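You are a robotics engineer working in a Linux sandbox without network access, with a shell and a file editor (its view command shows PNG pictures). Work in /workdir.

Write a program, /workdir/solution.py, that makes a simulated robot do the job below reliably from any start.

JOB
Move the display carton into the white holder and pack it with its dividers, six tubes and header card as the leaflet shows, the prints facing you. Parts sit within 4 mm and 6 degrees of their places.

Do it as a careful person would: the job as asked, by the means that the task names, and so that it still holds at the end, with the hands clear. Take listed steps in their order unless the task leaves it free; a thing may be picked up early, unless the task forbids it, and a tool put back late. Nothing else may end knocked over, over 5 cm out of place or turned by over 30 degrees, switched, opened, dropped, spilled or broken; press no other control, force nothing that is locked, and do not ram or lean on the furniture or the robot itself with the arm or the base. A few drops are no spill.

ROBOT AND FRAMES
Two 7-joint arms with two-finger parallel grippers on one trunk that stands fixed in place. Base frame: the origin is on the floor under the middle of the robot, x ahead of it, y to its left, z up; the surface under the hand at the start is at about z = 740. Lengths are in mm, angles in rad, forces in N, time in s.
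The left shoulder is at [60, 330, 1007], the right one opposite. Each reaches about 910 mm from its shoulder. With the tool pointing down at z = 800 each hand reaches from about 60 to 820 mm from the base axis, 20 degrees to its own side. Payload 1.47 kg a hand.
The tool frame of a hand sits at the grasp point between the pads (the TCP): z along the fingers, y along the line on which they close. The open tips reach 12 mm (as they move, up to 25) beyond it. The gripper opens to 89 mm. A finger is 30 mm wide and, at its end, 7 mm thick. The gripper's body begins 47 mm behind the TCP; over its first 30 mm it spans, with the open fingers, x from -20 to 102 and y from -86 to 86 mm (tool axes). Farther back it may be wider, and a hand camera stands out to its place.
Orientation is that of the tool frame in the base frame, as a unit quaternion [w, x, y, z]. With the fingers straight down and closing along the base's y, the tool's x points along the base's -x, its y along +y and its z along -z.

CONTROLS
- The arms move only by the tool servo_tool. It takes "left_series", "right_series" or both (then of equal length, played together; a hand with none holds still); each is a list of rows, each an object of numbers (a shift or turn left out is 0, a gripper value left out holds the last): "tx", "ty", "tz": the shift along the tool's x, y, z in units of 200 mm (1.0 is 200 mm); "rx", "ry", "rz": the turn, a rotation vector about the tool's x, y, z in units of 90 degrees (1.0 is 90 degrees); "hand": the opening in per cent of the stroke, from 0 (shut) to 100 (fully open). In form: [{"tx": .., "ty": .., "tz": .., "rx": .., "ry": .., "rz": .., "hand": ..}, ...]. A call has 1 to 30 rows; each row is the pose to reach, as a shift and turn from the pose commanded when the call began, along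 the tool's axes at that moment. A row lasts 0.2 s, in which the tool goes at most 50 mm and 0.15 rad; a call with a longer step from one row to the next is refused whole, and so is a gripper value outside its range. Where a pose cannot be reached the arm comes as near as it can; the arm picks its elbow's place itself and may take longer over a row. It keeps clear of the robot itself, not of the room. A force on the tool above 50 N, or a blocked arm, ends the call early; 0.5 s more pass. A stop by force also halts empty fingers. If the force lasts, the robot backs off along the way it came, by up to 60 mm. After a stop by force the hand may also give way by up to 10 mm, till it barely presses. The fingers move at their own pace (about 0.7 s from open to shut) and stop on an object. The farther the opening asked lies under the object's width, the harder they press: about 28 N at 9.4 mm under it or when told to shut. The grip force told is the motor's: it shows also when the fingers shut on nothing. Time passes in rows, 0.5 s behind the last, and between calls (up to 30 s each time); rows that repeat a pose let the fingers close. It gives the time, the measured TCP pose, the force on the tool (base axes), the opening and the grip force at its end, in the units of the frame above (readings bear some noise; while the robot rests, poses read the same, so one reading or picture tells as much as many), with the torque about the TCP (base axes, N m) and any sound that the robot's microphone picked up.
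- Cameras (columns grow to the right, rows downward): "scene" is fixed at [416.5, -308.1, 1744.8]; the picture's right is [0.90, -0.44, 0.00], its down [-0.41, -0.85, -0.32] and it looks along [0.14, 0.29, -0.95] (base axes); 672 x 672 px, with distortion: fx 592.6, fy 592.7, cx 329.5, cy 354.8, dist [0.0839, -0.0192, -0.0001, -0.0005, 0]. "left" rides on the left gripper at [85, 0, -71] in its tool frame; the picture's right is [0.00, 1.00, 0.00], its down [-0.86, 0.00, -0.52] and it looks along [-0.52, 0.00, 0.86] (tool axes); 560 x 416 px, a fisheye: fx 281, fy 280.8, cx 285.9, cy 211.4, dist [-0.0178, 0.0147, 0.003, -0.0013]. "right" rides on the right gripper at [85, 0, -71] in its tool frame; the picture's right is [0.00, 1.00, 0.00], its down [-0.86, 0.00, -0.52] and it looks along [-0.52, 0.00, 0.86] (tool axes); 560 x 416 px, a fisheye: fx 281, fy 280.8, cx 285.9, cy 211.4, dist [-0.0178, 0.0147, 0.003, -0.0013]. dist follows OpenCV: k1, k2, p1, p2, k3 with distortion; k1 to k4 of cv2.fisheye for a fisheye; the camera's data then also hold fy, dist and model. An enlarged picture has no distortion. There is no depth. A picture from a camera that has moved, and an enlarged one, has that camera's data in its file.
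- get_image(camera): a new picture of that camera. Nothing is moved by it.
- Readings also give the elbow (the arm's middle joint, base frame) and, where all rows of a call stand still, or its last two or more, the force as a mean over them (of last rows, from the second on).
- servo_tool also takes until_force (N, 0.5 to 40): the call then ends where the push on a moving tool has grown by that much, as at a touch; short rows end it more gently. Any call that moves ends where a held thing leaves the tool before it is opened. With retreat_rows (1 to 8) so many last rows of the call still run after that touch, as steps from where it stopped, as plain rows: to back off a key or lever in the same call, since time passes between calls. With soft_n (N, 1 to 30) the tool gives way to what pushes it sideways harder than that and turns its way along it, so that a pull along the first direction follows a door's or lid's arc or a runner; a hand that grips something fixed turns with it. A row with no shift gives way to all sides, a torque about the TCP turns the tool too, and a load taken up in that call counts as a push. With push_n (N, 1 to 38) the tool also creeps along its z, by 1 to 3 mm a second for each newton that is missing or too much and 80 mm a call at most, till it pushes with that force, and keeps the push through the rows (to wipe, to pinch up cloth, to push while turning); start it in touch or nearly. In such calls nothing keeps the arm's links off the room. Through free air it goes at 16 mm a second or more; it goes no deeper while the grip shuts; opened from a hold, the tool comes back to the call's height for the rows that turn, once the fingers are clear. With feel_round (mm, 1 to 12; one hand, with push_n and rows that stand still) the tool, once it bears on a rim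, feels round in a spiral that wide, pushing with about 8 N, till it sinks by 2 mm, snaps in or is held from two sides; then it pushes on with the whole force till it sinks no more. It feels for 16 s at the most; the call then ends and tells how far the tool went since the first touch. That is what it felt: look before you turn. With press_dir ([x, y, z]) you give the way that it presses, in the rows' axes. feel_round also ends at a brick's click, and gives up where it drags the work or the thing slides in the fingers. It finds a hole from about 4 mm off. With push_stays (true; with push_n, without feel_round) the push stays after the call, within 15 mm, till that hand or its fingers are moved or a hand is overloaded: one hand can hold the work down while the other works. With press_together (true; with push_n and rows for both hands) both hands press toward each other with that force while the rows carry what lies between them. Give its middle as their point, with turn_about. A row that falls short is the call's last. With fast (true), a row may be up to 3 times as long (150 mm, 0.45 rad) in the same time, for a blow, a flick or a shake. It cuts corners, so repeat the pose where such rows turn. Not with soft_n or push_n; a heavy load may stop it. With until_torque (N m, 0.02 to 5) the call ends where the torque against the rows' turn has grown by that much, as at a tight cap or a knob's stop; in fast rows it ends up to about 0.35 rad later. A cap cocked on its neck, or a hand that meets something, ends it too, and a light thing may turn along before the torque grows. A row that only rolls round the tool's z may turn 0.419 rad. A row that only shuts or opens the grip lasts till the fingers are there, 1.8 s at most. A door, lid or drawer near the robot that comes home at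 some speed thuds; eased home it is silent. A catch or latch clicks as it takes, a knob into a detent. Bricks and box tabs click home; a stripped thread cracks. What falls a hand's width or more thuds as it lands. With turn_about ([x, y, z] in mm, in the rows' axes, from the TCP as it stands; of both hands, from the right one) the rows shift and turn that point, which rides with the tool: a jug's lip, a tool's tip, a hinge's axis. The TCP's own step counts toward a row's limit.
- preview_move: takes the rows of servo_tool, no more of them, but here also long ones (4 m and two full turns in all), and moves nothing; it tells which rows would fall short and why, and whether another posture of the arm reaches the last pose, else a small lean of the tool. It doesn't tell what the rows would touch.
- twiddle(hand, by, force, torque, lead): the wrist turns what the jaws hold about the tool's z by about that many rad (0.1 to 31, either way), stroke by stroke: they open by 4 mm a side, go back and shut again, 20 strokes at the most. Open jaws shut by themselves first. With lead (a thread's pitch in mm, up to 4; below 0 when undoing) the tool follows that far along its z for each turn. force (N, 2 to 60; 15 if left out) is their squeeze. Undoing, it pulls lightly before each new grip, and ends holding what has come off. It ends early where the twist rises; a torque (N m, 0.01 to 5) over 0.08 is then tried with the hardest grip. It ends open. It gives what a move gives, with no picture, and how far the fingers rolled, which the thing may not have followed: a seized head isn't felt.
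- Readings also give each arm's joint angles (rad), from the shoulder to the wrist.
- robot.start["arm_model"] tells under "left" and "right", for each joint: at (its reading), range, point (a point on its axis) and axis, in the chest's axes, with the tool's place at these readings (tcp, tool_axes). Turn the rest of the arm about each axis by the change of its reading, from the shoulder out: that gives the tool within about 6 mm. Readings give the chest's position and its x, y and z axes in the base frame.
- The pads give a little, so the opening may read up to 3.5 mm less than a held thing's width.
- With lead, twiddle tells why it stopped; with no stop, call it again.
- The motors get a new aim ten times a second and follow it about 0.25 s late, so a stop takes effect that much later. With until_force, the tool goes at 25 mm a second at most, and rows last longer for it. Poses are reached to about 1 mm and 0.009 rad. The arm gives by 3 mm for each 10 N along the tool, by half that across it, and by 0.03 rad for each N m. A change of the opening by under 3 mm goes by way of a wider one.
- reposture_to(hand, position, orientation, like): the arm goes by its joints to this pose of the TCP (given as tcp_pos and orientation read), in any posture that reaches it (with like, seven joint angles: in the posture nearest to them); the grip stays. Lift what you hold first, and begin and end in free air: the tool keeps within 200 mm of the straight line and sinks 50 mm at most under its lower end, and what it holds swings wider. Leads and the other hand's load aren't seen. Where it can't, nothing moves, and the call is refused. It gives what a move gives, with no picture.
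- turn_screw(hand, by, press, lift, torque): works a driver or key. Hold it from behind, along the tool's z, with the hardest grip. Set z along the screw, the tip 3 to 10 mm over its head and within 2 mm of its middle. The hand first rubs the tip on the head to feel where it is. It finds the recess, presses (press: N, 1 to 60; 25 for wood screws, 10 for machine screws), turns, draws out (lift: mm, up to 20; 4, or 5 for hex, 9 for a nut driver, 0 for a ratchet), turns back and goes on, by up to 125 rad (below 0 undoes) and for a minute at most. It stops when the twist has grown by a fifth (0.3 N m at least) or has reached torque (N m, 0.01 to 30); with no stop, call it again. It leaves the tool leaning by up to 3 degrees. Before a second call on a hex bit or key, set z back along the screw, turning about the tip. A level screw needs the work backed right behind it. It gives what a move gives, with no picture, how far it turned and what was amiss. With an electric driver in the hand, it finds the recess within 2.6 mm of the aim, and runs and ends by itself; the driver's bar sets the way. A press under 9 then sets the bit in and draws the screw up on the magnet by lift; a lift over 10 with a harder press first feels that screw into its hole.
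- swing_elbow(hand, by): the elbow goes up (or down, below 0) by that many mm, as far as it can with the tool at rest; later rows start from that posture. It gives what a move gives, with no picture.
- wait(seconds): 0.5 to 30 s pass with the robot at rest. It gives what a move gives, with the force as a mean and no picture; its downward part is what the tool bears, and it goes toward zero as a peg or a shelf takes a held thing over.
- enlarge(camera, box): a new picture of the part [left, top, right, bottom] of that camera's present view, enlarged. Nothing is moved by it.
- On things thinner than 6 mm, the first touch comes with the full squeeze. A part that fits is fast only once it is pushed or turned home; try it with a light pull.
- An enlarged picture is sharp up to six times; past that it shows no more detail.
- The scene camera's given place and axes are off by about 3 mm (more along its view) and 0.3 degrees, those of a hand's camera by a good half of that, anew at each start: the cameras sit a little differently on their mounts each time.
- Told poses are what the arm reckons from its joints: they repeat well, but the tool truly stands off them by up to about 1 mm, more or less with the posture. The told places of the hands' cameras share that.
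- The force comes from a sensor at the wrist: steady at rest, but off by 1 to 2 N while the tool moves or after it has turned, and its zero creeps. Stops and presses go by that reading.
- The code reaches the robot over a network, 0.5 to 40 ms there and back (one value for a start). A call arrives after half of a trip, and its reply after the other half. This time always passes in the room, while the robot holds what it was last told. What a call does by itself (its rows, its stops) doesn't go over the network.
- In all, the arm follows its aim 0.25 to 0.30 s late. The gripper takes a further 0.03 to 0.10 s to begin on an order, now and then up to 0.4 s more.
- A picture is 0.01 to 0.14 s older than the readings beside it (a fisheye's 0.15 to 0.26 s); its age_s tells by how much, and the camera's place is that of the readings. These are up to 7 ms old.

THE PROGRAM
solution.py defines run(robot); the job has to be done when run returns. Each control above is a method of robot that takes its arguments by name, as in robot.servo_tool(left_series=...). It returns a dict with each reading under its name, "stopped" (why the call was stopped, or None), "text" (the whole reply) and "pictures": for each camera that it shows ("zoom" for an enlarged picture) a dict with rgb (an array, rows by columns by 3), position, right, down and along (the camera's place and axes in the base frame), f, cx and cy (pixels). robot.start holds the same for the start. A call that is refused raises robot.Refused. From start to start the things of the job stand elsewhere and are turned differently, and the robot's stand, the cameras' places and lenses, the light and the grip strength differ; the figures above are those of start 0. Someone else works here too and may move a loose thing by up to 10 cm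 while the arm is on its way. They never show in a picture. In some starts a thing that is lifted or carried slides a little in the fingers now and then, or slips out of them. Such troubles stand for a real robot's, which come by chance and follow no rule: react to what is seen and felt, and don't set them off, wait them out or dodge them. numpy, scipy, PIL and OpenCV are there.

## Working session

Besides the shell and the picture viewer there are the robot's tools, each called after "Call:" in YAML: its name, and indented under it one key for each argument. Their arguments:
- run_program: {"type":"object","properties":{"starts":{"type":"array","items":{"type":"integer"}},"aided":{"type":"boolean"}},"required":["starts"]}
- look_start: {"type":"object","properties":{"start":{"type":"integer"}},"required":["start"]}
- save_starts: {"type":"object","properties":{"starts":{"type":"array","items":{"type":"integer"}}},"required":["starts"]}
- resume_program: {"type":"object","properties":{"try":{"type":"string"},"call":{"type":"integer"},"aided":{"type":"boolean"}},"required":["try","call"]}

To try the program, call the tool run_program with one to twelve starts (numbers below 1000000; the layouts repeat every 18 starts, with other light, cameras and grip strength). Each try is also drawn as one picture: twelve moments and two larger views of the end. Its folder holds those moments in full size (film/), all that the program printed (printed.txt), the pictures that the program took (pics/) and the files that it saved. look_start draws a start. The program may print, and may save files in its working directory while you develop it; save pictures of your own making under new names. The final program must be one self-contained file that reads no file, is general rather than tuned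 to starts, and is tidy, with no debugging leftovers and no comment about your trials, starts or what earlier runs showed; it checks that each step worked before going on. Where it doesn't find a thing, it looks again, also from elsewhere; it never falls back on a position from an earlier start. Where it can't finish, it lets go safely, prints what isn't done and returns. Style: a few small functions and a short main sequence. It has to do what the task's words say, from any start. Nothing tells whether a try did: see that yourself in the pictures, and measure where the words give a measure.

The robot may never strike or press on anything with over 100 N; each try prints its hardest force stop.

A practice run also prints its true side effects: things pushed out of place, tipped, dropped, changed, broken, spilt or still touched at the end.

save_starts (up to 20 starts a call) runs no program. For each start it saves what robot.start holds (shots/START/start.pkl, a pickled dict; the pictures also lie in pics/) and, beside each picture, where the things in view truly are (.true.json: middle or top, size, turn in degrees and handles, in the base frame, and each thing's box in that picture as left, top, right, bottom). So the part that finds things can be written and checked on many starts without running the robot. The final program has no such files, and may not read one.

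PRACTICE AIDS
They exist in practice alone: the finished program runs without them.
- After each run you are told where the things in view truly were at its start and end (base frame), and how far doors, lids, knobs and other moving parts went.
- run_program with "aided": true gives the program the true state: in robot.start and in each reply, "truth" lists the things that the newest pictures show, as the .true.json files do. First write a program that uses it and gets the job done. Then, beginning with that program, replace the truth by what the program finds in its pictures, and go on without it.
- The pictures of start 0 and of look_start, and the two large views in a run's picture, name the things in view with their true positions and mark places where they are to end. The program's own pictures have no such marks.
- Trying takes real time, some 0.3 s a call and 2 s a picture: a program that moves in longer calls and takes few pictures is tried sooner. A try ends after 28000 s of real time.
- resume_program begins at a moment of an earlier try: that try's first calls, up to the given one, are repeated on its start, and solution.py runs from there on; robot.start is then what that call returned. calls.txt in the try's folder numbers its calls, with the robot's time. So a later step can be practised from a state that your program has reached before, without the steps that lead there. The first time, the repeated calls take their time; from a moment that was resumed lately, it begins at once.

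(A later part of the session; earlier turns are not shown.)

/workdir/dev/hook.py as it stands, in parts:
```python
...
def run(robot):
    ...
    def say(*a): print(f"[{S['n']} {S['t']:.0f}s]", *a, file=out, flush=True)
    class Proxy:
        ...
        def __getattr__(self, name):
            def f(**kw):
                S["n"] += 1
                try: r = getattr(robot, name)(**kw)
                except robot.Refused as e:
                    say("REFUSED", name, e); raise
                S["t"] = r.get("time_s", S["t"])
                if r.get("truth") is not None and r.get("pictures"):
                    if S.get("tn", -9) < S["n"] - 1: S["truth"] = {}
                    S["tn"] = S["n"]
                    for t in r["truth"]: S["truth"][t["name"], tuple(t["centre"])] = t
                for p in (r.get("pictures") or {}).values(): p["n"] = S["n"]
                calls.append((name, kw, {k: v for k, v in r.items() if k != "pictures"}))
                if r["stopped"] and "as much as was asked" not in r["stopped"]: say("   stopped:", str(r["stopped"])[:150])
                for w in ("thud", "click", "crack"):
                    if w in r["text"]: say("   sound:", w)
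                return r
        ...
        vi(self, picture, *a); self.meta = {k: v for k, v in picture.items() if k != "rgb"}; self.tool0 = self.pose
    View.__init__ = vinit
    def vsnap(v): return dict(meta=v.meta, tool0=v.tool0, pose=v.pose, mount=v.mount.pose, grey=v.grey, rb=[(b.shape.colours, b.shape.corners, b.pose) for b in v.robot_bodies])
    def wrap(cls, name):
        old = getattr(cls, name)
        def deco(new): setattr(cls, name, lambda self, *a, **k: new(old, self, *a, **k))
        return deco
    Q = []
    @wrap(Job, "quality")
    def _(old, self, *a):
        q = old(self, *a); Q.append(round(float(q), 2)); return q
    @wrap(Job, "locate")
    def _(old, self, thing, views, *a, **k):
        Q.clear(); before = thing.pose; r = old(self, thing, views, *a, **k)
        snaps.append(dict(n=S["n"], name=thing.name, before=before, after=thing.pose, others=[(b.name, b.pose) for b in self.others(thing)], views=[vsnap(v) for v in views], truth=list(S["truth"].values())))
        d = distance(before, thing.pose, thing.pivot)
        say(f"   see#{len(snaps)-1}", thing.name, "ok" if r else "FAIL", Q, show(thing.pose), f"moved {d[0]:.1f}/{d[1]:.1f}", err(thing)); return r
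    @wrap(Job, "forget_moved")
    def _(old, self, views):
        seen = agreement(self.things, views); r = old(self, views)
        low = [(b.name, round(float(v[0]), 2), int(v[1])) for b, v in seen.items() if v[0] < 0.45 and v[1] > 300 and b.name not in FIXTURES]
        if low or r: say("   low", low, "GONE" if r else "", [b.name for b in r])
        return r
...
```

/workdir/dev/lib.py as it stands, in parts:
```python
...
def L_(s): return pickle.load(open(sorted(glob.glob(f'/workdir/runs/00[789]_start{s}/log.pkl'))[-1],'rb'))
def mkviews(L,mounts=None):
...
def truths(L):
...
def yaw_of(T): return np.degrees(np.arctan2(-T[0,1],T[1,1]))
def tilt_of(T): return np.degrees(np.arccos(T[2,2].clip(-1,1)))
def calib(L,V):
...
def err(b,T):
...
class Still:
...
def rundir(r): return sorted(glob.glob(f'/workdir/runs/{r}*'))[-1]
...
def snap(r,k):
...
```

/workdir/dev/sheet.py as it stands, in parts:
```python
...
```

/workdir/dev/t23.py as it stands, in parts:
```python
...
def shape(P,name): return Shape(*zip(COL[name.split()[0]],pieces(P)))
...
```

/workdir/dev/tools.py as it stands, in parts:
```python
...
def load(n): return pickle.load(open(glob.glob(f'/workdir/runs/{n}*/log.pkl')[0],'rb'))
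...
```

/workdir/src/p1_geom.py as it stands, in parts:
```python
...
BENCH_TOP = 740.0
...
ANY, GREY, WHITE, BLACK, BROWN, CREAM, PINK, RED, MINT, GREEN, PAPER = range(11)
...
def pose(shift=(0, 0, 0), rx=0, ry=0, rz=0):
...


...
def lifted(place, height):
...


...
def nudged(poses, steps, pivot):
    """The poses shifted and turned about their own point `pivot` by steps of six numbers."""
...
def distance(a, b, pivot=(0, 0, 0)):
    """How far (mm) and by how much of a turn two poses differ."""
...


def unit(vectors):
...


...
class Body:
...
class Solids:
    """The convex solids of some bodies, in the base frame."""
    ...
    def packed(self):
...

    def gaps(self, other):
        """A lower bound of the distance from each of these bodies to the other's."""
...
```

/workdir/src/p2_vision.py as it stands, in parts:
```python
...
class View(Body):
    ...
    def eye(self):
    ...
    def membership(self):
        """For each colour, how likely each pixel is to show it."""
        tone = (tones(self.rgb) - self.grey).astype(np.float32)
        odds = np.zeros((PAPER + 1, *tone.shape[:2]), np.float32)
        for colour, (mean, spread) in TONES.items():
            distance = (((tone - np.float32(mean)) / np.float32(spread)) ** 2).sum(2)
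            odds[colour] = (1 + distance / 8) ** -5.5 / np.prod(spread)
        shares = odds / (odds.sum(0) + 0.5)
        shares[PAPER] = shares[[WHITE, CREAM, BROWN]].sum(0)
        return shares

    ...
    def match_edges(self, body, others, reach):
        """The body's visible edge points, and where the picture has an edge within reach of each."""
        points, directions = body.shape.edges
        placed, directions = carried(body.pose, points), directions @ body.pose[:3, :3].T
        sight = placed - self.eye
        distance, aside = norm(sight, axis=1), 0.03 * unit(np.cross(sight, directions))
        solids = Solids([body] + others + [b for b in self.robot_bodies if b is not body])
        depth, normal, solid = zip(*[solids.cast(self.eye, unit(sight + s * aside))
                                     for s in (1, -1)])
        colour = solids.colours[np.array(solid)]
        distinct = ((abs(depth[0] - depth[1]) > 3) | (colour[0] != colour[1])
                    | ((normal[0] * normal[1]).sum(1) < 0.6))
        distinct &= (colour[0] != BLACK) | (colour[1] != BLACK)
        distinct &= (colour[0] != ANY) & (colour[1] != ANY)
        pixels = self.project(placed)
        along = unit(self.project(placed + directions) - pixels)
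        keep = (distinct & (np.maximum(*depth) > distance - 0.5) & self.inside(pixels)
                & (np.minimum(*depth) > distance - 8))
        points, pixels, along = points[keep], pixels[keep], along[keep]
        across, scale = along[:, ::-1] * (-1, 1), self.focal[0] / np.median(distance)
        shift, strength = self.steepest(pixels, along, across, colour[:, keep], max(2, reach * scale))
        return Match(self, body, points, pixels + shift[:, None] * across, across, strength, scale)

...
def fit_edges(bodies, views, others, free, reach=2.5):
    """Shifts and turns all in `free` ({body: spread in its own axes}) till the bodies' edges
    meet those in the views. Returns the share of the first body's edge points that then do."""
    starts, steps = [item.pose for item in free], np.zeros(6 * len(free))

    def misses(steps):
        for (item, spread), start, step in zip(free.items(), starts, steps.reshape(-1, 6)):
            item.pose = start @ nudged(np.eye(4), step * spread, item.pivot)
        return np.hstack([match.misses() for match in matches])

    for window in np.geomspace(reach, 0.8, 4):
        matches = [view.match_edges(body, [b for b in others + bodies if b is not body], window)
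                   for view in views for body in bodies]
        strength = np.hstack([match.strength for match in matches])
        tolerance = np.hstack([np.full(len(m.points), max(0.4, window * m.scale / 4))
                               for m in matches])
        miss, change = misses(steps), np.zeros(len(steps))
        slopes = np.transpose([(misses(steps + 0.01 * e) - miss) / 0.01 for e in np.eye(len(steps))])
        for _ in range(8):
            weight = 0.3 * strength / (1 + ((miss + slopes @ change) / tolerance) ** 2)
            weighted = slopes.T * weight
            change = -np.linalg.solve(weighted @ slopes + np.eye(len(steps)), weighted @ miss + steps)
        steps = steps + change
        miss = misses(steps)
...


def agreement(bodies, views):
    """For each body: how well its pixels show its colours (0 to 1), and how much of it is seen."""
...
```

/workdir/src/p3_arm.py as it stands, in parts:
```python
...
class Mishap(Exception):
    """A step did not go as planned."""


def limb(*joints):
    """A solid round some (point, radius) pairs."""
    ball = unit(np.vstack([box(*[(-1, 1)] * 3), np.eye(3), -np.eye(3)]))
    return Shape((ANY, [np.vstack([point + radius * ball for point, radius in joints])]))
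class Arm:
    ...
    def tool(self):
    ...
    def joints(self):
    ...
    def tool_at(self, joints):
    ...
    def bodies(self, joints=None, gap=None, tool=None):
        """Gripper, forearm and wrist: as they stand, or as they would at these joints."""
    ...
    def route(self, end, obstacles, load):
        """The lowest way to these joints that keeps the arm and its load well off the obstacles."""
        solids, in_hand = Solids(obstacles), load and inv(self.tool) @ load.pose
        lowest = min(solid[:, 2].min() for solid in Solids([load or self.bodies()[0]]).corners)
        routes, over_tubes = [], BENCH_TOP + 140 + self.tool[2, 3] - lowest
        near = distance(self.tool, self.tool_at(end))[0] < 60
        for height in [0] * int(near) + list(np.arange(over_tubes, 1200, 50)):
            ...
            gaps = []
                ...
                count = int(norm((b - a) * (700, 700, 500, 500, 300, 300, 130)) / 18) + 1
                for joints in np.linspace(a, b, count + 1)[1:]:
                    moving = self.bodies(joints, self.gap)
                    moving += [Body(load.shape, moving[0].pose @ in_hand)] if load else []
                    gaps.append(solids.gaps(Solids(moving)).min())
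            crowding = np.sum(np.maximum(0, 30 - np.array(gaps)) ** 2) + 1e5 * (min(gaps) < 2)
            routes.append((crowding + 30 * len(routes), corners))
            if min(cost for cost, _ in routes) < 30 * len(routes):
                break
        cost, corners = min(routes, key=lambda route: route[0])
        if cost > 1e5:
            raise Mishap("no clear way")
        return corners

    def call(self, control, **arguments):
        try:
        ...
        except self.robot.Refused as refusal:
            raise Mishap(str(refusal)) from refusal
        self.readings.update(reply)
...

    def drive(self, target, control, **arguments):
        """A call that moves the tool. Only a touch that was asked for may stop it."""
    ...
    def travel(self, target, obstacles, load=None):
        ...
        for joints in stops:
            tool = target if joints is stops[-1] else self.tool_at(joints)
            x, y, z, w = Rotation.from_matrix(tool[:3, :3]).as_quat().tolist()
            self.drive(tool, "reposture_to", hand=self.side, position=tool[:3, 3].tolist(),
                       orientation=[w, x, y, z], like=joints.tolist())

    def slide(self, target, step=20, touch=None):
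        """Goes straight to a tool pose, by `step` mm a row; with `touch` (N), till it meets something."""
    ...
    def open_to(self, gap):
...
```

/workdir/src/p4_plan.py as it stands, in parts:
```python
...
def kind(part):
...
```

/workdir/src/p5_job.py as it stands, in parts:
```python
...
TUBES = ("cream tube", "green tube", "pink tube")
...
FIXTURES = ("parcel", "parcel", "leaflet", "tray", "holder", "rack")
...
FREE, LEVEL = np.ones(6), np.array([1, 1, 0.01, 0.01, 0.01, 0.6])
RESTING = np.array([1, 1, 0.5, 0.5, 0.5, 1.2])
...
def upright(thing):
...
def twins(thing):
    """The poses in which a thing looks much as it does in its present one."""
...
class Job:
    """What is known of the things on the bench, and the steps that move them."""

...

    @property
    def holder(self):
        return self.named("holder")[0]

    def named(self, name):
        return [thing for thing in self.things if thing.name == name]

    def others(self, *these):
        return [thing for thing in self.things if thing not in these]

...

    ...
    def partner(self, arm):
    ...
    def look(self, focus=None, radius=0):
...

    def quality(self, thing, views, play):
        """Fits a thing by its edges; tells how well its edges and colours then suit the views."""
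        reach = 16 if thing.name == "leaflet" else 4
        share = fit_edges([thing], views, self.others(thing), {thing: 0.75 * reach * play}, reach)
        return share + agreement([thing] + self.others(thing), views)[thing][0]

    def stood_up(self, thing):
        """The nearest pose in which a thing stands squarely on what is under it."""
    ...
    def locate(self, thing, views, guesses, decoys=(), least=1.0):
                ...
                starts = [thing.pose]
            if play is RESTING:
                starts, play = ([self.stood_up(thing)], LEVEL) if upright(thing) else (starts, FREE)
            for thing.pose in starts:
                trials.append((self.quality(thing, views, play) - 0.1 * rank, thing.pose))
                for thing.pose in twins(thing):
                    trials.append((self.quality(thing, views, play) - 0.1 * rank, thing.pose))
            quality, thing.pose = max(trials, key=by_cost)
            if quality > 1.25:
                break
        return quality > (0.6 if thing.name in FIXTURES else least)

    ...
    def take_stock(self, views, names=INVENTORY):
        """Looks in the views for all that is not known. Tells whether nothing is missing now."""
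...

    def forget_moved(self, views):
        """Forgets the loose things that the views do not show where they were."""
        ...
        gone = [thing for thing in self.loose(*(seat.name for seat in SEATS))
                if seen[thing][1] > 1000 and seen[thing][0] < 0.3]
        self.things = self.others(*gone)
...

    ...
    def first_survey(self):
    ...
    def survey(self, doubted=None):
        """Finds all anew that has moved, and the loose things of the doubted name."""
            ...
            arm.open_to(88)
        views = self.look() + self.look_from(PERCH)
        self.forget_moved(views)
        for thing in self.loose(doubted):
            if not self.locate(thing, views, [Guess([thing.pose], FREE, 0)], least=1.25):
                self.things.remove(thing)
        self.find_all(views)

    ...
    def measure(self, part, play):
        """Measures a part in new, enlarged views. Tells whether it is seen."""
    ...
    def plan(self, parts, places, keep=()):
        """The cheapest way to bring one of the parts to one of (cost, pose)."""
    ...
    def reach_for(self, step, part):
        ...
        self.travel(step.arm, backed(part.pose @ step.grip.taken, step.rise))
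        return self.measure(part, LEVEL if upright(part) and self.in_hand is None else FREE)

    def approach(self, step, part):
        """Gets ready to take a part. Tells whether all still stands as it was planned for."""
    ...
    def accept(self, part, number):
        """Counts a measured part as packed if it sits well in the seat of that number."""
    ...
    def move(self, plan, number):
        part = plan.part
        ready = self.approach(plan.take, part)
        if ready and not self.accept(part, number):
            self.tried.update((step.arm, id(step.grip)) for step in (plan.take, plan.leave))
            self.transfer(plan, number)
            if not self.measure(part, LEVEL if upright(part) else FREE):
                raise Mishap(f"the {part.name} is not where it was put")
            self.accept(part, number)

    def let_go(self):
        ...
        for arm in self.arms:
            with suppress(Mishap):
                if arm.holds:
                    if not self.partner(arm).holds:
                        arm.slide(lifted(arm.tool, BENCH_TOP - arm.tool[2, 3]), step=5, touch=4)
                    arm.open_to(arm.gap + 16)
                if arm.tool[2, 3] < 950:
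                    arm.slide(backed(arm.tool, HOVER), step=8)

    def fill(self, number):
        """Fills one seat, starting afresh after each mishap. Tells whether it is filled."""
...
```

```bash
cd /workdir; cp -r src old/src_d; python - <<'E'
import re
p='/workdir/src/p2_vision.py'; s=open(p).read()
s=s.replace('''        distinct = ((abs(depth[0] - depth[1]) > 3) | (colour[0] != colour[1])
                    | ((normal[0] * normal[1]).sum(1) < 0.6))
''','''        creased = (abs(depth[0] - depth[1]) > 3) | ((normal[0] * normal[1]).sum(1) < 0.6)
        distinct = (colour[0] != colour[1]) | (creased & (reach <= 5))
''')
s=s.replace('''        """The body's visible edge points, and where the picture has an edge within reach of each."""''','''        """The body's visible edge points, and where the picture has an edge within reach of each.
        From afar only the edges between two colours count."""''')
s=s.replace("for window in np.geomspace(reach, 0.8, 4):","for window in np.geomspace(reach, 0.8, 4 if reach < 8 else 6):")
open(p,'w').write(s)
E
cat > dev/t30.py <<'E'
exec(open('/workdir/dev/lib.py').read())
def E(b,T):
    c=[t for t in T if b.name.split()[-1] in t['name'].split()]
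    t=min(c,key=lambda t:norm(t['centre']-b.middle)); m=360 if b.name=='carton' else 180
    return f"[{norm(t['centre']-b.middle):4.1f},{(yaw_of(b.pose)-90-t['yaw']+m/2)%m-m/2:4.0f},{tilt_of(b.pose)-t['tilt']:3.0f}]"
def Qf(job,b,V,play,reach):
    share=fit_edges([b],V,job.others(b),{b:0.75*reach*play},reach)
    a=agreement([b]+job.others(b),V)[b][0]
    return share,a
if 't30' in sys.argv[0]:
  for k in eval(sys.argv[2]):
    job,b,V,s=snap(sys.argv[1],k); out=f"#{k} nv{len(V)} "
    for reach in (4,12,20):
        b.pose=s['after']; t0=time.time(); sh,a=Qf(job,b,V,FREE,reach); out+=f" | r{reach} {sh:.2f}+{a:.2f} {E(b,s['truth'])} {time.time()-t0:.1f}s"
    print(out,flush=True)
E
export OMP_NUM_THREADS=1 OPENBLAS_NUM_THREADS=1; cd dev; python t30.py 012_start61 "[6,21,35]+list(range(36,71))"
```

```text
#6 nv4  | r4 0.69+0.93 [ 1.5,  -0,  1] 0.8s | r12 0.69+0.93 [ 1.5,  -0,  1] 0.5s | r20 0.69+0.93 [ 1.5,  -0,  1] 0.5s
#21 nv4  | r4 0.74+0.93 [ 1.2,  -0,  1] 0.8s | r12 0.73+0.93 [ 1.2,  -0,  1] 0.7s | r20 0.74+0.93 [ 1.2,  -0,  1] 0.8s
#35 nv2  | r4 0.63+0.90 [ 1.5,  -0,  0] 0.6s | r12 0.70+0.91 [ 1.6,  -0,  2] 0.5s | r20 0.67+0.91 [ 1.6,  -0,  2] 0.5s
#36 nv2  | r4 0.26+0.73 [26.5,   1, 35] 0.6s | r12 0.31+0.82 [19.0,   1, 36] 0.5s | r20 0.30+0.85 [12.5,   1, 25] 0.5s
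#37 nv4  | r4 0.46+0.86 [15.6,-179, 26] 1.0s | r12 0.48+0.92 [ 5.0,-180, 16] 0.7s | r20 0.39+0.95 [ 2.3,-180,  5] 0.7s
#38 nv2  | r4 0.27+0.91 [14.6,-178, 30] 0.6s | r12 0.28+0.93 [13.4, 179, 26] 0.5s | r20 0.36+0.93 [10.6, 179, 27] 0.5s
#39 nv4  | r4 0.23+0.31 [193.4,-179, 13] 0.9s | r12 0.21+0.29 [200.8,-178,  6] 0.8s | r20 0.22+0.28 [206.9,-179,  2] 0.8s
#40 nv4  | r4 0.47+0.93 [ 9.5, 179, -9] 0.9s | r12 0.51+0.93 [ 1.7, 179,  1] 0.8s | r20 0.52+0.93 [ 1.7, 179,  1] 0.8s
#41 nv2  | r4 0.28+0.94 [ 8.4, 179, -7] 0.6s | r12 0.39+0.94 [ 4.3, 179, -7] 0.5s | r20 0.47+0.93 [ 1.8, 179,  0] 0.5s
#42 nv4  | r4 0.29+0.57 [59.4, -16,  2] 0.9s | r12 0.29+0.60 [56.4,  -8,  7] 0.8s | r20 0.29+0.63 [51.7,  -4,  8] 0.8s
#43 nv4  | r4 0.38+0.87 [25.2,   0,  1] 0.8s | r12 0.71+0.93 [ 1.4,  -0,  0] 0.8s | r20 0.71+0.93 [ 1.4,  -0,  0] 0.7s
#44 nv2  | r4 0.30+0.84 [22.2,  -0,  1] 0.5s | r12 0.30+0.86 [21.4,   1,  7] 0.4s | r20 0.72+0.91 [ 1.5,  -0,  0] 0.5s
#45 nv2  | r4 0.16+0.81 [19.0,  -0,  3] 0.6s | r12 0.33+0.82 [ 6.1,  -2,  1] 0.5s | r20 0.64+0.82 [ 0.7,  -1,  0] 0.5s
#46 nv2  | r4 0.18+0.80 [20.2,   0,  3] 0.6s | r12 0.33+0.82 [ 6.1,  -1,  1] 0.5s | r20 0.66+0.82 [ 0.8,  -1,  0] 0.5s
#47 nv2  | r4 0.16+0.77 [22.5, 180,  3] 0.6s | r12 0.29+0.81 [17.9, 179, 15] 0.5s | r20 0.28+0.81 [25.4, 178, -0] 0.5s
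#48 nv2  | r4 0.14+0.81 [20.6,  -0,  4] 0.6s | r12 0.44+0.83 [ 8.4,  -0,  6] 0.5s | r20 0.66+0.82 [ 0.7,  -1,  0] 0.5s
#49 nv2  | r4 0.30+0.82 [19.4,  -0,  0] 0.5s | r12 0.29+0.88 [22.5,  -0,  5] 0.4s | r20 0.71+0.83 [ 1.0,   0,  2] 0.4s
#50 nv2  | r4 0.22+0.81 [17.9,   0, -1] 0.5s | r12 0.30+0.88 [22.1,  -1,  7] 0.4s | r20 0.31+0.88 [15.5,  -2, 11] 0.4s
#51 nv4  | r4 0.55+0.88 [ 7.1,  -0,  0] 0.8s | r12 0.72+0.92 [ 1.8,  -0,  1] 0.7s | r20 0.72+0.92 [ 1.8,  -0,  1] 0.7s
#52 nv2  | r4 0.52+0.83 [ 8.1,  -0,  1] 0.5s | r12 0.73+0.88 [ 0.9,  -0,  1] 0.4s | r20 0.74+0.88 [ 0.9,  -0,  1] 0.4s
#53 nv2  | r4 0.41+0.81 [ 7.8,  -0,  0] 0.6s | r12 0.68+0.87 [ 2.2,   0, -0] 0.5s | r20 0.67+0.87 [ 2.2,   0, -0] 0.5s
#54 nv2  | r4 0.39+0.78 [10.6,  -0, -0] 0.6s | r12 0.70+0.86 [ 2.2,   0,  0] 0.5s | r20 0.69+0.86 [ 2.2,   0,  0] 0.5s
#55 nv2  | r4 0.28+0.78 [ 8.9,  -0, -3] 0.6s | r12 0.65+0.85 [ 2.4,   0, -0] 0.5s | r20 0.65+0.85 [ 2.4,   0, -0] 0.5s
#56 nv2  | r4 0.26+0.78 [ 9.4,   0, -3] 0.6s | r12 0.66+0.86 [ 2.1,   0, -0] 0.5s | r20 0.66+0.86 [ 2.1,   0, -0] 0.5s
#57 nv2  | r4 0.26+0.79 [ 8.5,   0, -2] 0.6s | r12 0.64+0.86 [ 2.9,   0,  0] 0.5s | r20 0.64+0.86 [ 2.9,   0,  0] 0.5s
#58 nv2  | r4 0.30+0.80 [ 8.3,  -1, -3] 0.6s | r12 0.67+0.87 [ 2.9,   0,  0] 0.5s | r20 0.67+0.87 [ 2.9,   0,  0] 0.5s
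#59 nv2  | r4 0.29+0.79 [ 8.3,   0, -3] 0.6s | r12 0.65+0.85 [ 2.3,   0, -0] 0.5s | r20 0.65+0.85 [ 2.4,   0, -0] 0.5s
#60 nv2  | r4 0.55+0.82 [ 9.0,  -0,  0] 0.6s | r12 0.70+0.85 [ 1.6,   0,  0] 0.4s | r20 0.69+0.85 [ 1.6,   0,  0] 0.4s
#61 nv2  | r4 0.54+0.82 [ 8.3,   0, -1] 0.6s | r12 0.71+0.85 [ 1.4,   0, -0] 0.5s | r20 0.70+0.85 [ 1.4,   0, -0] 0.5s
#62 nv2  | r4 0.52+0.83 [ 8.4,  -0, -2] 0.6s | r12 0.70+0.85 [ 1.8,   0, -1] 0.4s | r20 0.70+0.85 [ 1.8,   0, -1] 0.5s
#63 nv2  | r4 0.52+0.82 [ 8.8,  -0, -2] 0.6s | r12 0.72+0.85 [ 2.0,   0, -1] 0.5s | r20 0.71+0.85 [ 2.0,   0, -1] 0.4s
#64 nv2  | r4 0.55+0.83 [ 8.3,  -0, -2] 0.6s | r12 0.73+0.86 [ 1.8,  -0, -1] 0.5s | r20 0.74+0.86 [ 1.8,  -0, -1] 0.5s
#65 nv2  | r4 0.54+0.83 [ 8.6,  -0, -0] 0.6s | r12 0.71+0.86 [ 1.8,   0, -0] 0.5s | r20 0.71+0.86 [ 1.8,   0, -0] 0.5s
#66 nv4  | r4 0.28+0.58 [68.7,-180,  7] 0.9s | r12 0.41+0.80 [30.3,-180,  9] 0.7s | r20 0.41+0.89 [14.7,-179, 15] 0.8s
#67 nv4  | r4 0.72+0.91 [ 2.2,  -0,  0] 0.9s | r12 0.72+0.91 [ 2.2,  -0,  0] 0.8s | r20 0.72+0.91 [ 2.2,  -0,  0] 0.9s
#68 nv2  | r4 0.72+0.90 [ 2.1,  -0,  1] 0.6s | r12 0.73+0.90 [ 2.1,  -0,  1] 0.5s | r20 0.73+0.90 [ 2.1,  -0,  1] 0.5s
#69 nv2  | r4 0.65+0.85 [ 3.0,   0,  0] 0.7s | r12 0.64+0.85 [ 2.9,   0,  0] 0.5s | r20 0.64+0.85 [ 2.9,   0,  0] 0.5s
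#70 nv2  | r4 0.62+0.90 [ 1.4,  -0,  0] 0.6s | r12 0.61+0.90 [ 1.4,  -0,  0] 0.5s | r20 0.60+0.90 [ 1.3,  -0,  0] 0.5s
```

```bash
cd /workdir/dev; cat > t31.py <<'E'
exec(open('/workdir/dev/t30.py').read())
import collections
R=np.random.default_rng(1); D=collections.defaultdict(list)
for r in sys.argv[1].split(','):
    d=rundir(r); S=pickle.load(open(d+'/snaps.pkl','rb'))
    for k,s in enumerate(S):
        if s['name'] in FIXTURES or s['name']=='carton' or not s['truth']: continue
        if 'tube' in s['name'] and k%3: continue
        if k<18: continue
        job,b,V,s=snap(r,k); b.pose=s['after']; ref=b.pose
        c=[t for t in s['truth'] if b.name.split()[-1] in t['name'].split()]
        if not c or min(norm(t['centre']-b.middle) for t in c)>3.5: continue
        for pert in (0,3,8):
            st=nudged(ref,np.r_[unit(R.normal(size=3))*pert,unit(R.normal(size=3))*pert*0.7],b.pivot)
            for reach in (4,10,20):
                b.pose=st; sh,a=Qf(job,b,V,FREE,reach); e=distance(b.pose,ref,b.pivot)
                D[kind(b),len(V)>2,pert,reach].append((e[0],e[1],sh,a))
pickle.dump(dict(D),open(f'/workdir/dev/t31_{sys.argv[2]}.pkl','wb'))
E
export OMP_NUM_THREADS=1 OPENBLAS_NUM_THREADS=1; (timeout 560 python t31.py 012_start55,012_start64 a &) ; timeout 560 python t31.py 012_start69,011_start59 b; sleep 20; python - <<'E'
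import pickle,glob,numpy as np,collections
D=collections.defaultdict(list)
for f in glob.glob('/workdir/dev/t31_*.pkl'):
    for k,v in pickle.load(open(f,'rb')).items(): D[k]+=v
for k in sorted({k[:3] for k in D}):
    o=f"{k[0]:7s} wide={k[1]:d} pert{k[2]} n={len(D[k+(4,)]):2d}"
    for r in (4,10,20):
        a=np.array(D[k+(r,)]); g=(a[:,0]<2.5)&(a[:,1]<3)
        o+=f" | r{r} ok {g.mean():.2f} share good>={a[g,2].min() if g.any() else 0:.2f} bad<={a[~g,2].max() if (~g).any() else 0:.2f}"
    print(o)
E
```

```text
header  wide=0 pert0 n=15 | r4 ok 0.93 share good>=0.65 bad<=0.74 | r10 ok 0.93 share good>=0.62 bad<=0.74 | r20 ok 0.93 share good>=0.62 bad<=0.69
header  wide=0 pert3 n=15 | r4 ok 0.60 share good>=0.66 bad<=0.81 | r10 ok 0.93 share good>=0.56 bad<=0.74 | r20 ok 0.87 share good>=0.66 bad<=0.68
header  wide=0 pert8 n=15 | r4 ok 0.00 share good>=0.00 bad<=0.66 | r10 ok 0.73 share good>=0.62 bad<=0.75 | r20 ok 0.87 share good>=0.62 bad<=0.73
header  wide=1 pert0 n= 4 | r4 ok 1.00 share good>=0.91 bad<=0.00 | r10 ok 1.00 share good>=0.91 bad<=0.00 | r20 ok 1.00 share good>=0.91 bad<=0.00
header  wide=1 pert3 n= 4 | r4 ok 1.00 share good>=0.91 bad<=0.00 | r10 ok 1.00 share good>=0.91 bad<=0.00 | r20 ok 1.00 share good>=0.91 bad<=0.00
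header  wide=1 pert8 n= 4 | r4 ok 0.50 share good>=0.90 bad<=0.63 | r10 ok 1.00 share good>=0.91 bad<=0.00 | r20 ok 1.00 share good>=0.91 bad<=0.00
long    wide=0 pert0 n=12 | r4 ok 1.00 share good>=0.52 bad<=0.00 | r10 ok 0.92 share good>=0.63 bad<=0.77 | r20 ok 0.75 share good>=0.64 bad<=0.78
long    wide=0 pert3 n=12 | r4 ok 0.67 share good>=0.76 bad<=0.53 | r10 ok 0.92 share good>=0.63 bad<=0.78 | r20 ok 0.58 share good>=0.64 bad<=0.78
long    wide=0 pert8 n=12 | r4 ok 0.00 share good>=0.00 bad<=0.62 | r10 ok 0.42 share good>=0.82 bad<=0.78 | r20 ok 0.58 share good>=0.64 bad<=0.78
long    wide=1 pert0 n= 4 | r4 ok 1.00 share good>=0.58 bad<=0.00 | r10 ok 0.25 share good>=0.60 bad<=0.64 | r20 ok 0.50 share good>=0.59 bad<=0.62
long    wide=1 pert3 n= 4 | r4 ok 1.00 share good>=0.55 bad<=0.00 | r10 ok 0.50 share good>=0.59 bad<=0.63 | r20 ok 0.25 share good>=0.60 bad<=0.62
long    wide=1 pert8 n= 4 | r4 ok 0.25 share good>=0.55 bad<=0.60 | r10 ok 0.50 share good>=0.58 bad<=0.64 | r20 ok 0.50 share good>=0.60 bad<=0.63
short   wide=0 pert0 n=25 | r4 ok 1.00 share good>=0.76 bad<=0.00 | r10 ok 1.00 share good>=0.76 bad<=0.00 | r20 ok 0.76 share good>=0.76 bad<=0.70
short   wide=0 pert3 n=25 | r4 ok 0.72 share good>=0.74 bad<=0.81 | r10 ok 0.72 share good>=0.74 bad<=0.87 | r20 ok 0.56 share good>=0.64 bad<=0.89
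short   wide=0 pert8 n=25 | r4 ok 0.08 share good>=0.76 bad<=0.76 | r10 ok 0.48 share good>=0.79 bad<=0.69 | r20 ok 0.48 share good>=0.80 bad<=0.62
short   wide=1 pert0 n= 8 | r4 ok 1.00 share good>=0.65 bad<=0.00 | r10 ok 0.88 share good>=0.66 bad<=0.62 | r20 ok 0.75 share good>=0.65 bad<=0.61
short   wide=1 pert3 n= 8 | r4 ok 0.88 share good>=0.64 bad<=0.73 | r10 ok 0.88 share good>=0.65 bad<=0.63 | r20 ok 0.75 share good>=0.64 bad<=0.65
short   wide=1 pert8 n= 8 | r4 ok 0.38 share good>=0.66 bad<=0.66 | r10 ok 0.88 share good>=0.65 bad<=0.67 | r20 ok 0.75 share good>=0.65 bad<=0.62
tube    wide=0 pert0 n=39 | r4 ok 1.00 share good>=0.47 bad<=0.00 | r10 ok 0.97 share good>=0.52 bad<=0.69 | r20 ok 0.92 share good>=0.51 bad<=0.54
tube    wide=0 pert3 n=39 | r4 ok 0.85 share good>=0.51 bad<=0.58 | r10 ok 0.90 share good>=0.52 bad<=0.70 | r20 ok 0.90 share good>=0.52 bad<=0.70
tube    wide=0 pert8 n=39 | r4 ok 0.05 share good>=0.62 bad<=0.78 | r10 ok 0.69 share good>=0.41 bad<=0.90 | r20 ok 0.79 share good>=0.52 bad<=0.91
tube    wide=1 pert0 n= 9 | r4 ok 1.00 share good>=0.57 bad<=0.00 | r10 ok 1.00 share good>=0.57 bad<=0.00 | r20 ok 1.00 share good>=0.57 bad<=0.00
tube    wide=1 pert3 n= 9 | r4 ok 1.00 share good>=0.57 bad<=0.00 | r10 ok 1.00 share good>=0.57 bad<=0.00 | r20 ok 1.00 share good>=0.56 bad<=0.00
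tube    wide=1 pert8 n= 9 | r4 ok 0.89 share good>=0.60 bad<=0.49 | r10 ok 1.00 share good>=0.57 bad<=0.00 | r20 ok 1.00 share good>=0.57 bad<=0.00
```

```bash
cd /workdir; cat > dev/t32.py <<'E'
import pickle,glob,sys,numpy as np
for d in sorted(sum([glob.glob(f'/workdir/runs/{p}*') for p in sys.argv[1:]],[])):
    try: C=pickle.load(open(d+'/calls.pkl','rb'))
    except Exception: continue
    for side in ('left','right'):
        t0=None
        for i,(name,kw,r) in enumerate(C):
            if side+'_finger_gap' not in r: continue
            g,f,p=r[side+'_finger_gap'],r[side+'_grip_force'],np.array(r[side+'_tcp_pos'])
            rows=kw.get(side+'_series') or []
            if rows and 'hand' in rows[0]:
                t0=(r['time_s'],p,g,i) if rows[0]['hand']==0 and g>0.8 else None; last=(r['time_s'],p); continue
            if t0 and (g<0.8 or 'left the tool' in str(r['stopped'])):
                print(d[-11:],side,f"gap0 {t0[2]:.1f} call +{i-t0[3]} {name} dt {last[0]-t0[0]:.1f}..{r['time_s']-t0[0]:.1f} from {(last[1]-t0[1]).round()} to {(p-t0[1]).round()} gap {g} force {f}", 'thud' in r['text'], str(r['stopped'])[:40]); t0=None
            last=(r['time_s'],p)
E
python dev/t32.py 010 011 012
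```

```text
011_start57 left gap0 36.7 call +3 reposture_to dt 4.4..6.7 from [  1.   2. 138.] to [-39. -22. 114.] gap 0.0 force 18.3 True stopped (left hand): the held thing left
011_start57 right gap0 10.4 call +1 servo_tool dt 0.0..2.6 from [0. 0. 0.] to [ 0. -0. 70.] gap 0.0 force 18.5 False stopped in row 10 (right hand): the held
011_start57 right gap0 10.8 call +4 reposture_to dt 5.5..6.9 from [  0.   2. 186.] to [-15.   6. 192.] gap 0.0 force 19.2 True stopped (right hand): the held thing lef
011_start57 right gap0 35.3 call +4 reposture_to dt 7.1..8.6 from [-143.   87.  182.] to [-270.   95.  170.] gap 0.0 force 19.4 True stopped (right hand): the held thing lef
011_start59 left gap0 2.9 call +1 servo_tool dt 0.0..2.5 from [0. 0. 0.] to [-1.  0. 67.] gap 0.0 force 20.1 False stopped in row 10 (left hand): the held 
011_start59 left gap0 10.2 call +1 servo_tool dt 0.0..2.6 from [0. 0. 0.] to [ 0. -0. 66.] gap 0.0 force 20.4 False stopped in row 10 (left hand): the held 
011_start59 right gap0 9.9 call +1 servo_tool dt 0.0..2.3 from [0. 0. 0.] to [ 0.  0. 61.] gap 0.0 force 19.0 False stopped in row 10 (right hand): the held
012_start61 left gap0 9.6 call +7 reposture_to dt 9.4..10.5 from [ 180. -149.  138.] to [ 180. -149.   82.] gap 0.0 force 22.7 True None
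012_start61 left gap0 10.1 call +6 reposture_to dt 10.4..14.2 from [ 0.  0. -0.] to [-0. -1. 54.] gap 0.0 force 21.2 True stopped (left hand): the held thing left
012_start61 right gap0 6.7 call +4 reposture_to dt 4.6..9.0 from [  0.   0. 186.] to [ 80.   3. 189.] gap 0.0 force 23.6 True stopped (right hand): the held thing lef
012_start61 right gap0 31.7 call +3 reposture_to dt 5.0..6.0 from [-39.   1.  52.] to [-39.   3.  52.] gap 0.0 force 22.5 False stopped (right hand): the held thing lef
```

```bash
cd /workdir; python - <<'E'
def sub(p,a,b):
    s=open(p).read(); assert s.count(a)==1,(p,a,s.count(a)); open(p,'w').write(s.replace(a,b))
V='/workdir/src/p2_vision.py'; A='/workdir/src/p3_arm.py'; J='/workdir/src/p5_job.py'
sub(V,"shares[PAPER] = shares[[WHITE, CREAM, BROWN]].sum(0)","shares[PAPER] = shares[WHITE] + shares[BROWN:].sum(0)")
sub(V,"item.pose = start @ nudged(np.eye(4), step * spread, item.pivot)","item.pose = nudged(start, step * spread, item.pivot)")
sub(V,"({body: spread in its own axes})","({body: spread})")
sub(A,'''    """A step did not go as planned."""
''','''    """A step did not go as planned."""


class Refusal(Mishap):
    """The robot did not take a call, and nothing has moved."""
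''')
sub(A,"raise Mishap(str(refusal)) from refusal","raise Refusal(str(refusal)) from refusal")
sub(A,'''        solids, in_hand = Solids(obstacles), load and inv(self.tool) @ load.pose
        lowest = min(solid[:, 2].min() for solid in Solids([load or self.bodies()[0]]).corners)
        routes, over_tubes = [], BENCH_TOP + 140 + self.tool[2, 3] - lowest
''','''        def gaps_at(joints):
            moving = self.bodies(joints, self.gap)
            moving += [Body(load.shape, moving[0].pose @ inv(self.tool) @ load.pose)] if load else []
            return solids.gaps(Solids(moving))

        solids, routes = Solids(obstacles), []
        lowest = Solids([load or self.bodies()[0]]).packed[0][:, 2].min()
        over_tubes = BENCH_TOP + 140 + self.tool[2, 3] - lowest
        needed = np.where(gaps_at(self.joints) > 3, 2, -np.inf)
''')
sub(A,'''                for joints in np.linspace(a, b, count + 1)[1:]:
                    moving = self.bodies(joints, self.gap)
                    moving += [Body(load.shape, moving[0].pose @ in_hand)] if load else []
                    gaps.append(solids.gaps(Solids(moving)).min())
            crowding = np.sum(np.maximum(0, 30 - np.array(gaps)) ** 2) + 1e5 * (min(gaps) < 2)
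            routes.append((crowding + 30 * len(routes), corners))
''','''                gaps += [gaps_at(joints) for joints in np.linspace(a, b, count + 1)[1:]]
            crowding = np.sum(np.maximum(0, 30 - np.min(gaps, 1)) ** 2) + 1e6 * (gaps < needed).any()
            routes.append((crowding + 30 * len(routes), corners))
''')
sub(A,"        if cost > 1e5:\n","        if cost > 1e6:\n")
sub(A,'''            tool = target if joints is stops[-1] else self.tool_at(joints)
            x, y, z, w = Rotation.from_matrix(tool[:3, :3]).as_quat().tolist()
            self.drive(tool, "reposture_to", hand=self.side, position=tool[:3, 3].tolist(),
                       orientation=[w, x, y, z], like=joints.tolist())
''','''            self.swing(joints, target if joints is stops[-1] else self.tool_at(joints))

    def swing(self, joints, tool):
        """Goes by its joints to a posture; where that is refused, by short straight legs."""
        x, y, z, w = Rotation.from_matrix(tool[:3, :3]).as_quat().tolist()
        try:
            self.drive(tool, "reposture_to", hand=self.side, position=tool[:3, 3].tolist(),
                       orientation=[w, x, y, z], like=joints.tolist())
        except Refusal:
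            for between in np.linspace(self.joints, joints, 5)[1:-1]:
                self.slide(self.tool_at(between))
            self.slide(tool)
''')
sub(J,'''    def quality(self, thing, views, play):
        """Fits a thing by its edges; tells how well its edges and colours then suit the views."""
        reach = 16 if thing.name == "leaflet" else 4
        share = fit_edges([thing], views, self.others(thing), {thing: 0.75 * reach * play}, reach)
        return share + agreement([thing] + self.others(thing), views)[thing][0]
''','''    def fitted(self, thing, start, views, play):
        """Fits a thing by its edges from a starting pose, narrowly and then widely.
        Gives how well its edges and colours suit the views at best, and in which pose."""
        fits, others = [], self.others(thing)
        for reach, doubt in ((4, 0), (np.clip(thing.shape.radius / 5, 12, 20), 0.06)):
            thing.pose = start
            share = fit_edges([thing], views, others, {thing: 0.75 * reach * play}, reach)
            fits.append((share + agreement([thing] + others, views)[thing][0] - doubt, thing.pose))
            if share > 0.85:
                break
        quality, thing.pose = max(fits, key=by_cost)
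        return quality, thing.pose
''')
sub(J,'''            if play is RESTING:
                starts, play = ([self.stood_up(thing)], LEVEL) if upright(thing) else (starts, FREE)
            for thing.pose in starts:
                trials.append((self.quality(thing, views, play) - 0.1 * rank, thing.pose))
                for thing.pose in twins(thing):
                    trials.append((self.quality(thing, views, play) - 0.1 * rank, thing.pose))
            quality, thing.pose = max(trials, key=by_cost)
            if quality > 1.25:
                break
''','''            if play is RESTING:
                starts, play = ([self.stood_up(thing)], LEVEL) if upright(thing) else (starts, FREE)
            fits = [self.fitted(thing, start, views, play) for start in starts]
            fits += [self.fitted(thing, twin, views, play) for twin in twins(thing)]
            trials += [(quality - 0.1 * rank, place) for quality, place in fits]
            quality, thing.pose = max(trials, key=by_cost)
            if quality > (1.25 if thing.name in FIXTURES + TUBES else 1.4):
                break
''')
sub(J,"seen[thing][1] > 1000 and seen[thing][0] < 0.3]","seen[thing][1] > 1000 and seen[thing][0] < least]")
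sub(J,"def forget_moved(self, views):","def forget_moved(self, views, least):")
sub(J,"        self.forget_moved(views)\n","        self.forget_moved(views, 0.4)\n")
sub(J,"return self.measure(part, LEVEL if upright(part) and self.in_hand is None else FREE)","return self.measure(part, LEVEL if self.in_hand is None else FREE)")
sub(J,'''        views = self.look()
        if self.forget_moved(views) or part not in self.things:
            if not self.take_stock(views):
                self.survey()
            return False
''','''        if self.forget_moved(self.look(), 0.15) or part not in self.things:
            self.survey()
            return False
''')
sub(J,'''        ready = self.approach(plan.take, part)
        if ready and not self.accept(part, number):
            self.tried.update((step.arm, id(step.grip)) for step in (plan.take, plan.leave))
''','''        self.tried.update((step.arm, id(step.grip)) for step in (plan.take, plan.leave))
        ready = self.approach(plan.take, part)
        if ready and not self.accept(part, number):
''')
sub(J,'''            with suppress(Mishap):
                if arm.holds:
                    if not self.partner(arm).holds:
                        arm.slide(lifted(arm.tool, BENCH_TOP - arm.tool[2, 3]), step=5, touch=4)
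                    arm.open_to(arm.gap + 16)
                if arm.tool[2, 3] < 950:
''','''            with suppress(Mishap):
                if arm.holds and not self.partner(arm).holds:
                    arm.slide(lifted(arm.tool, BENCH_TOP - arm.tool[2, 3]), step=5, touch=4)
            with suppress(Mishap):
                if arm.squeezes:
                    arm.open_to(arm.gap + 16)
            with suppress(Mishap):
                if arm.tool[2, 3] < 950:
''')
sub(A,'''    @property
    def holds(self):
        return self.gap > 0.8 and self.readings[f"{self.side}_grip_force"] > 8
''','''    @property
    def squeezes(self):
        return self.readings[f"{self.side}_grip_force"] > 8

    @property
    def holds(self):
        return self.squeezes and self.gap > 0.8
''')
H='/workdir/dev/hook.py'
sub(H,'''    @wrap(Job, "quality")
    def _(old, self, *a):
        q = old(self, *a); Q.append(round(float(q), 2)); return q''','''    @wrap(Job, "fitted")
    def _(old, self, *a):
        q = old(self, *a); Q.append(round(float(q[0]), 2)); return q''')
sub(H,'''    def _(old, self, views):
        seen = agreement(self.things, views); r = old(self, views)''','''    def _(old, self, views, *a):
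        seen = agreement(self.things, views); r = old(self, views, *a)''')
sub(H,'''say("REFUSED", name, e); raise''','''say("REFUSED", name, e, {k: np.round(v, 2) for k, v in kw.items() if k in ("position", "like")}); raise''')
E
cat dev/t15.py; cat dev/t17.py
```

```text
exec(open('lib.py').read())
for s in eval(sys.argv[1]):
    L=L_(s); V,M=mkviews(L); calib(L,V); T=truths(L); t0=time.time()
    job=Job(Still(s)); Q={}
    for a in job.arms: a.mount=M[a.side]
    q0=job.quality
    def q(th,*a):
        r=q0(th,*a); Q.setdefault(th,[]).append(round(float(r),2)); return r
    job.quality=q
    wide=[v for v in V if v.bend is not None]; it=iter([wide[:2],wide[2:],[],[],[],[]])
    job.look_from=lambda st: next(it); job.look=lambda *a: [V[6],V[8]]; job.calibrate_on_fingers=lambda a:None
    for a in job.arms: a.open_to=lambda g:None
    job.first_survey()
    print(s,round(time.time()-t0),' '.join(f"{'' if b in job.things else '!'}{b.name[:3]}{Q[b][-1]}{err(b,T)}" for b in Q),flush=True)
    pickle.dump([(b.name,b.pose) for b in job.things],open(f'/workdir/dev/W{s}.pkl','wb'))
exec(open('lib.py').read())
# offline planning dry run on surveyed worlds
def fake(job):
    for arm in job.arms:
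        def call(control,arm=arm,**k):
            if control=='reposture_to':
                arm.readings.update({arm.side+'_tcp_pos':k['position'],arm.side+'_orientation':k['orientation'],arm.side+'_joint angles':k['like']})
            return {'stopped':None}
        def slide(T,step=0,touch=None,arm=arm):
            q=arm.solve(T,arm.joints)
            if q is None: raise Mishap('slide out of reach')
            x,y,z,w=Rotation.from_matrix(T[:3,:3]).as_quat()
            arm.call('reposture_to',position=T[:3,3],orientation=[w,x,y,z],like=q); arm.commanded=T
        def open_to(g,arm=arm): arm.readings.update({arm.side+'_finger_gap':g or job.width,arm.side+'_grip_force':0 if g else 20})
        arm.call,arm.slide,arm.open_to=call,slide,open_to
    job.measure=lambda *a:True; job.look=lambda *a:[]; job.forget_moved=lambda v:[]
    g0=job.grasp
    def grasp(step,part): job.width=step.grip.width; g0(step._replace(grip=step.grip._replace(extra=0)),part)
    job.grasp=grasp
def describe(plan,k):
    t,l=plan.take,plan.leave
    return f"{t.arm.side[0].upper()}{'' if t.arm is l.arm else '+'}:{plan.part.name[:3]}{'' if k is not None else '>up'}({plan.cost:.0f},{tilt_of(-(t.place@t.grip.taken)):.0f}/{tilt_of(-(l.place@l.grip.held)):.0f})"
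if __name__=='__main__' and len(sys.argv)>1 and 't17' in sys.argv[0]:
  for s in eval(sys.argv[1]):
    job=Job(Still(s)); job.things=loadW(s); t0=time.time(); o=[]; fake(job)
    try:
        for st in (OVERHEAD,PERCH): job.look_from(st)
        for n in range(len(SEATS)):
            job.tried.clear()
            for _ in range(6):
                plan,k=job.next_move(n); o.append(describe(plan,k)); job.move(plan,k)
                if n in job.packed: break
    except Mishap as e: o.append('MISHAP '+str(e))
    print(s,round(time.time()-t0),' '.join(o),flush=True)
```

```bash
cd /workdir/dev; sed -i 's/q0=job.quality/q0=job.fitted/; s/round(float(r),2)); return r/round(float(r[0]),2)); return r/; s/job.quality=q/job.fitted=q/' t15.py; sed -i 's/job.forget_moved=lambda v:\[\]/job.forget_moved=lambda *v:[]/' t17.py; export OMP_NUM_THREADS=1 OPENBLAS_NUM_THREADS=1; (timeout 570 python t15.py "[36,37,38,40,42,43]" > o1.txt 2>&1 &) ; timeout 570 python t15.py "[46,47,50,51,52,53]" > o2.txt 2>&1; sleep 5; cat o1.txt o2.txt | cut -c1-420
```

```text
36 64 par1.76(924,280,-2) par1.24(925,-580,2) lea1.6(921,-174,-3) tra1.89(625,-420,0) hol1.42(607,-149,-0) rac1.11(700,121,-0) car1.56[1,-0,0] hea1.76[0,0,-0] lon1.47[0,0,1] sho1.55[0,0,1] sho1.55[1,-0,1] pin1.44[0,1,0] gre1.52[0,-2,0] cre1.46[1,-0,0] pin1.62[1,0,-1] gre1.5[1,-0,0] cre1.57[0,2,0]
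37 63 par1.74(924,327,-2) par1.17(922,-530,2) lea1.56(929,-133,1) tra1.91(624,-370,-0) hol1.42(606,-100,-0) rac1.07(700,170,-0) car1.42[1,-0,0] hea1.81[1,-0,0] lon1.48[1,-0,0] sho1.59[1,1,0] sho1.55[1,-0,0] pin1.6[2,0,0] gre1.52[2,2,0] cre1.44[1,-0,0] pin1.45[1,0,0] gre1.61[2,-0,-1] cre1.63[1,1,0]
38 71 par1.73(926,281,-2) par1.2(925,-580,2) lea1.61(920,-126,2) tra1.77(626,-420,0) hol1.37(608,-148,0) rac1.02(702,121,-0) car1.39[1,-0,0] hea1.69[1,-0,0] lon1.4[1,-0,0] sho1.42[1,0,0] sho1.49[1,1,0] pin1.42[2,3,0] gre1.43[1,2,0] cre1.25[1,2,0] pin1.49[1,1,0] gre1.38[1,1,0] cre1.58[1,1,0]
40 66 par1.79(923,379,-2) par1.21(925,-479,3) lea1.75(947,-74,0) tra1.79(625,-321,-0) hol1.58(607,-50,0) rac1.12(700,220,-0) car1.55[0,0,0] hea1.78[0,0,0] lon1.49[1,1,0] sho1.52[1,0,0] sho1.56[1,1,0] pin1.64[2,1,-1] gre1.56[1,0,0] cre1.57[2,-2,0] pin1.51[1,1,0] gre1.56[2,1,0] cre1.58[1,-1,0]
42 96 par1.13(917,-425,5) par1.69(922,424,-2) lea1.58(901,-35,2) tra1.84(623,-271,0) hol1.37(605,-0,-0) rac0.97(698,269,-0) car1.36[1,0,0] hea1.62[1,1,1] lon1.38[2,1,1] sho1.48[1,1,1] sho0.66[823,-15,104] pin1.48[2,0,-0] gre1.35[2,1,0] cre1.42[2,3,0] pin1.31[2,1,0] gre1.49[3,-2,0] cre1.32[2,1,0]
43 64 par1.77(926,380,-2) par1.18(920,-479,4) lea1.67(938,-72,4) tra1.77(625,-320,-0) hol1.51(607,-49,-0) rac1.07(701,220,-0) car1.44[0,-1,0] hea1.81[1,-0,-0] lon1.55[1,-0,0] sho1.64[1,0,0] sho1.6[1,0,0] pin1.47[0,2,0] gre1.49[1,-2,0] cre1.6[0,-1,0] pin1.46[0,0,0] gre1.41[1,0,-0] cre1.61[0,0,-0]
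46 65 par1.75(927,380,-2) par1.21(925,-479,2) lea1.64(913,-57,-9) tra1.86(625,-321,-0) hol1.4(608,-50,-0) rac1.05(701,220,-0) car1.33[1,-0,1] hea1.75[2,0,-0] lon1.51[2,0,0] sho1.54[2,0,0] sho1.49[2,0,0] pin1.38[1,2,0] gre1.52[0,2,0] cre1.58[2,1,-1] pin1.37[1,5,0] gre1.27[1,1,0] cre1.55[1,1,0]
47 67 par1.78(922,329,-2) par1.3(923,-528,2) lea1.65(896,-63,0) tra1.9(624,-370,-0) hol1.56(606,-99,-0) rac1.09(699,171,0) car1.52[1,-0,1] hea1.81[1,0,0] lon1.52[1,0,0] sho1.53[1,1,0] sho1.49[1,0,0] pin1.59[1,0,-1] gre1.58[1,-1,0] cre1.53[1,1,0] pin1.5[1,1,0] gre1.39[1,1,0] cre1.5[1,-0,0]
50 82 par1.21(973,-430,2) par1.83(978,430,-3) lea1.6(997,-3,2) tra1.67(675,-270,-0) hol1.4(658,0,-0) rac0.84(754,271,-0) car1.44[2,0,0] hea1.79[3,0,-0] lon1.56[4,1,0] sho1.64[3,1,0] sho1.58[2,-0,0] pin1.5[1,-1,0] gre1.58[2,0,1] cre1.06[15,1,0] pin1.36[0,-1,0] gre1.37[2,-1,0] cre1.48[1,1,0]
51 67 par1.73(975,430,-2) par1.32(974,-429,2) lea1.6(936,-33,-4) tra1.8(675,-271,-0) hol1.39(657,0,-0) rac0.94(751,270,-0) car1.34[1,0,0] hea1.8[1,0,0] lon1.52[2,1,0] sho1.68[1,1,0] sho1.59[1,-0,0] pin1.52[1,0,-1] gre1.53[1,0,0] cre1.69[2,-1,-1] pin1.44[1,-1,0] gre1.48[2,1,0] cre1.61[1,-1,0]
52 70 par1.77(925,330,-2) par1.26(926,-529,2) lea1.6(918,-68,5) tra1.88(626,-370,-0) hol1.46(608,-99,0) rac1.02(702,171,-0) car1.56[1,-0,0] hea1.81[1,0,-0] lon1.54[2,-0,1] sho1.64[2,0,1] sho1.54[2,0,1] pin1.51[1,-2,0] gre1.58[1,-0,0] cre1.68[1,-2,0] pin1.42[1,-1,0] gre1.36[1,-2,0] cre1.6[1,0,0]
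53 86 par1.79(931,330,-2) par1.22(923,-528,2) lea1.66(949,-82,-3) tra1.78(625,-371,-0) hol1.5(608,-99,-0) rac1.07(704,170,-0) car1.53[3,-0,1] hea1.69[4,-1,0] lon1.49[4,-1,0] sho1.51[3,-1,0] sho1.53[4,-0,0] pin1.28[1,0,0] gre1.53[3,0,0] cre1.39[0,-4,0] pin1.32[2,-1,0] !gre0.67[399,30,0] gre1.35[1,2,0] cre1.48[0,0,0]
```

```bash
cd /workdir/dev; cat > t33.py <<'E'
exec(open('lib.py').read())
s=int(sys.argv[1]); pat=sys.argv[2]
L=L_(s); V,M=mkviews(L); calib(L,V); T=truths(L); t0=time.time()
job=Job(Still(s))
for a in job.arms: a.mount=M[a.side]
q0=job.fitted
def q(th,start,v,play):
    r=q0(th,start,v,play)
    if pat in th.name: print(th.name,'start',start[:3,3].round(),'->',th.pose[:3,3].round(),f"t{tilt_of(th.pose):.0f}",round(r[0],2),err(th,T),'play',play[2])
    return r
job.fitted=q
wide=[v for v in V if v.bend is not None]; it=iter([wide[:2],wide[2:],[],[],[],[]])
job.look_from=lambda st: next(it); job.look=lambda *a: [V[6],V[8]]; job.calibrate_on_fingers=lambda a:None
for a in job.arms: a.open_to=lambda g:None
job.first_survey()
E
export OMP_NUM_THREADS=1 OPENBLAS_NUM_THREADS=1; (python t33.py 42 short > o1.txt &); python t33.py 50 cream > o2.txt; sleep 15; cat o1.txt o2.txt
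```

```text
cream tube start [ 635. -200.  760.] -> [ 635. -199.  760.] t0 1.01 [14,0,0] play 0.01
cream tube start [ 633. -199.  745.] -> [ 636. -198.  746.] t1 1.35 [3,0,1] play 1.0
cream tube start [821.   5. 740.] -> [820.   5. 740.] t0 1.22 [2,17,0] play 0.01
cream tube start [821.   5. 737.] -> [820.   3. 738.] t1 1.25 [2,14,1] play 1.0
cream tube start [ 636. -198.  759.] -> [ 634. -200.  759.] t0 1.08 [13,1,0] play 0.01
cream tube start [820.   5. 740.] -> [819.   4. 740.] t0 1.42 [2,0,0] play 0.01
```

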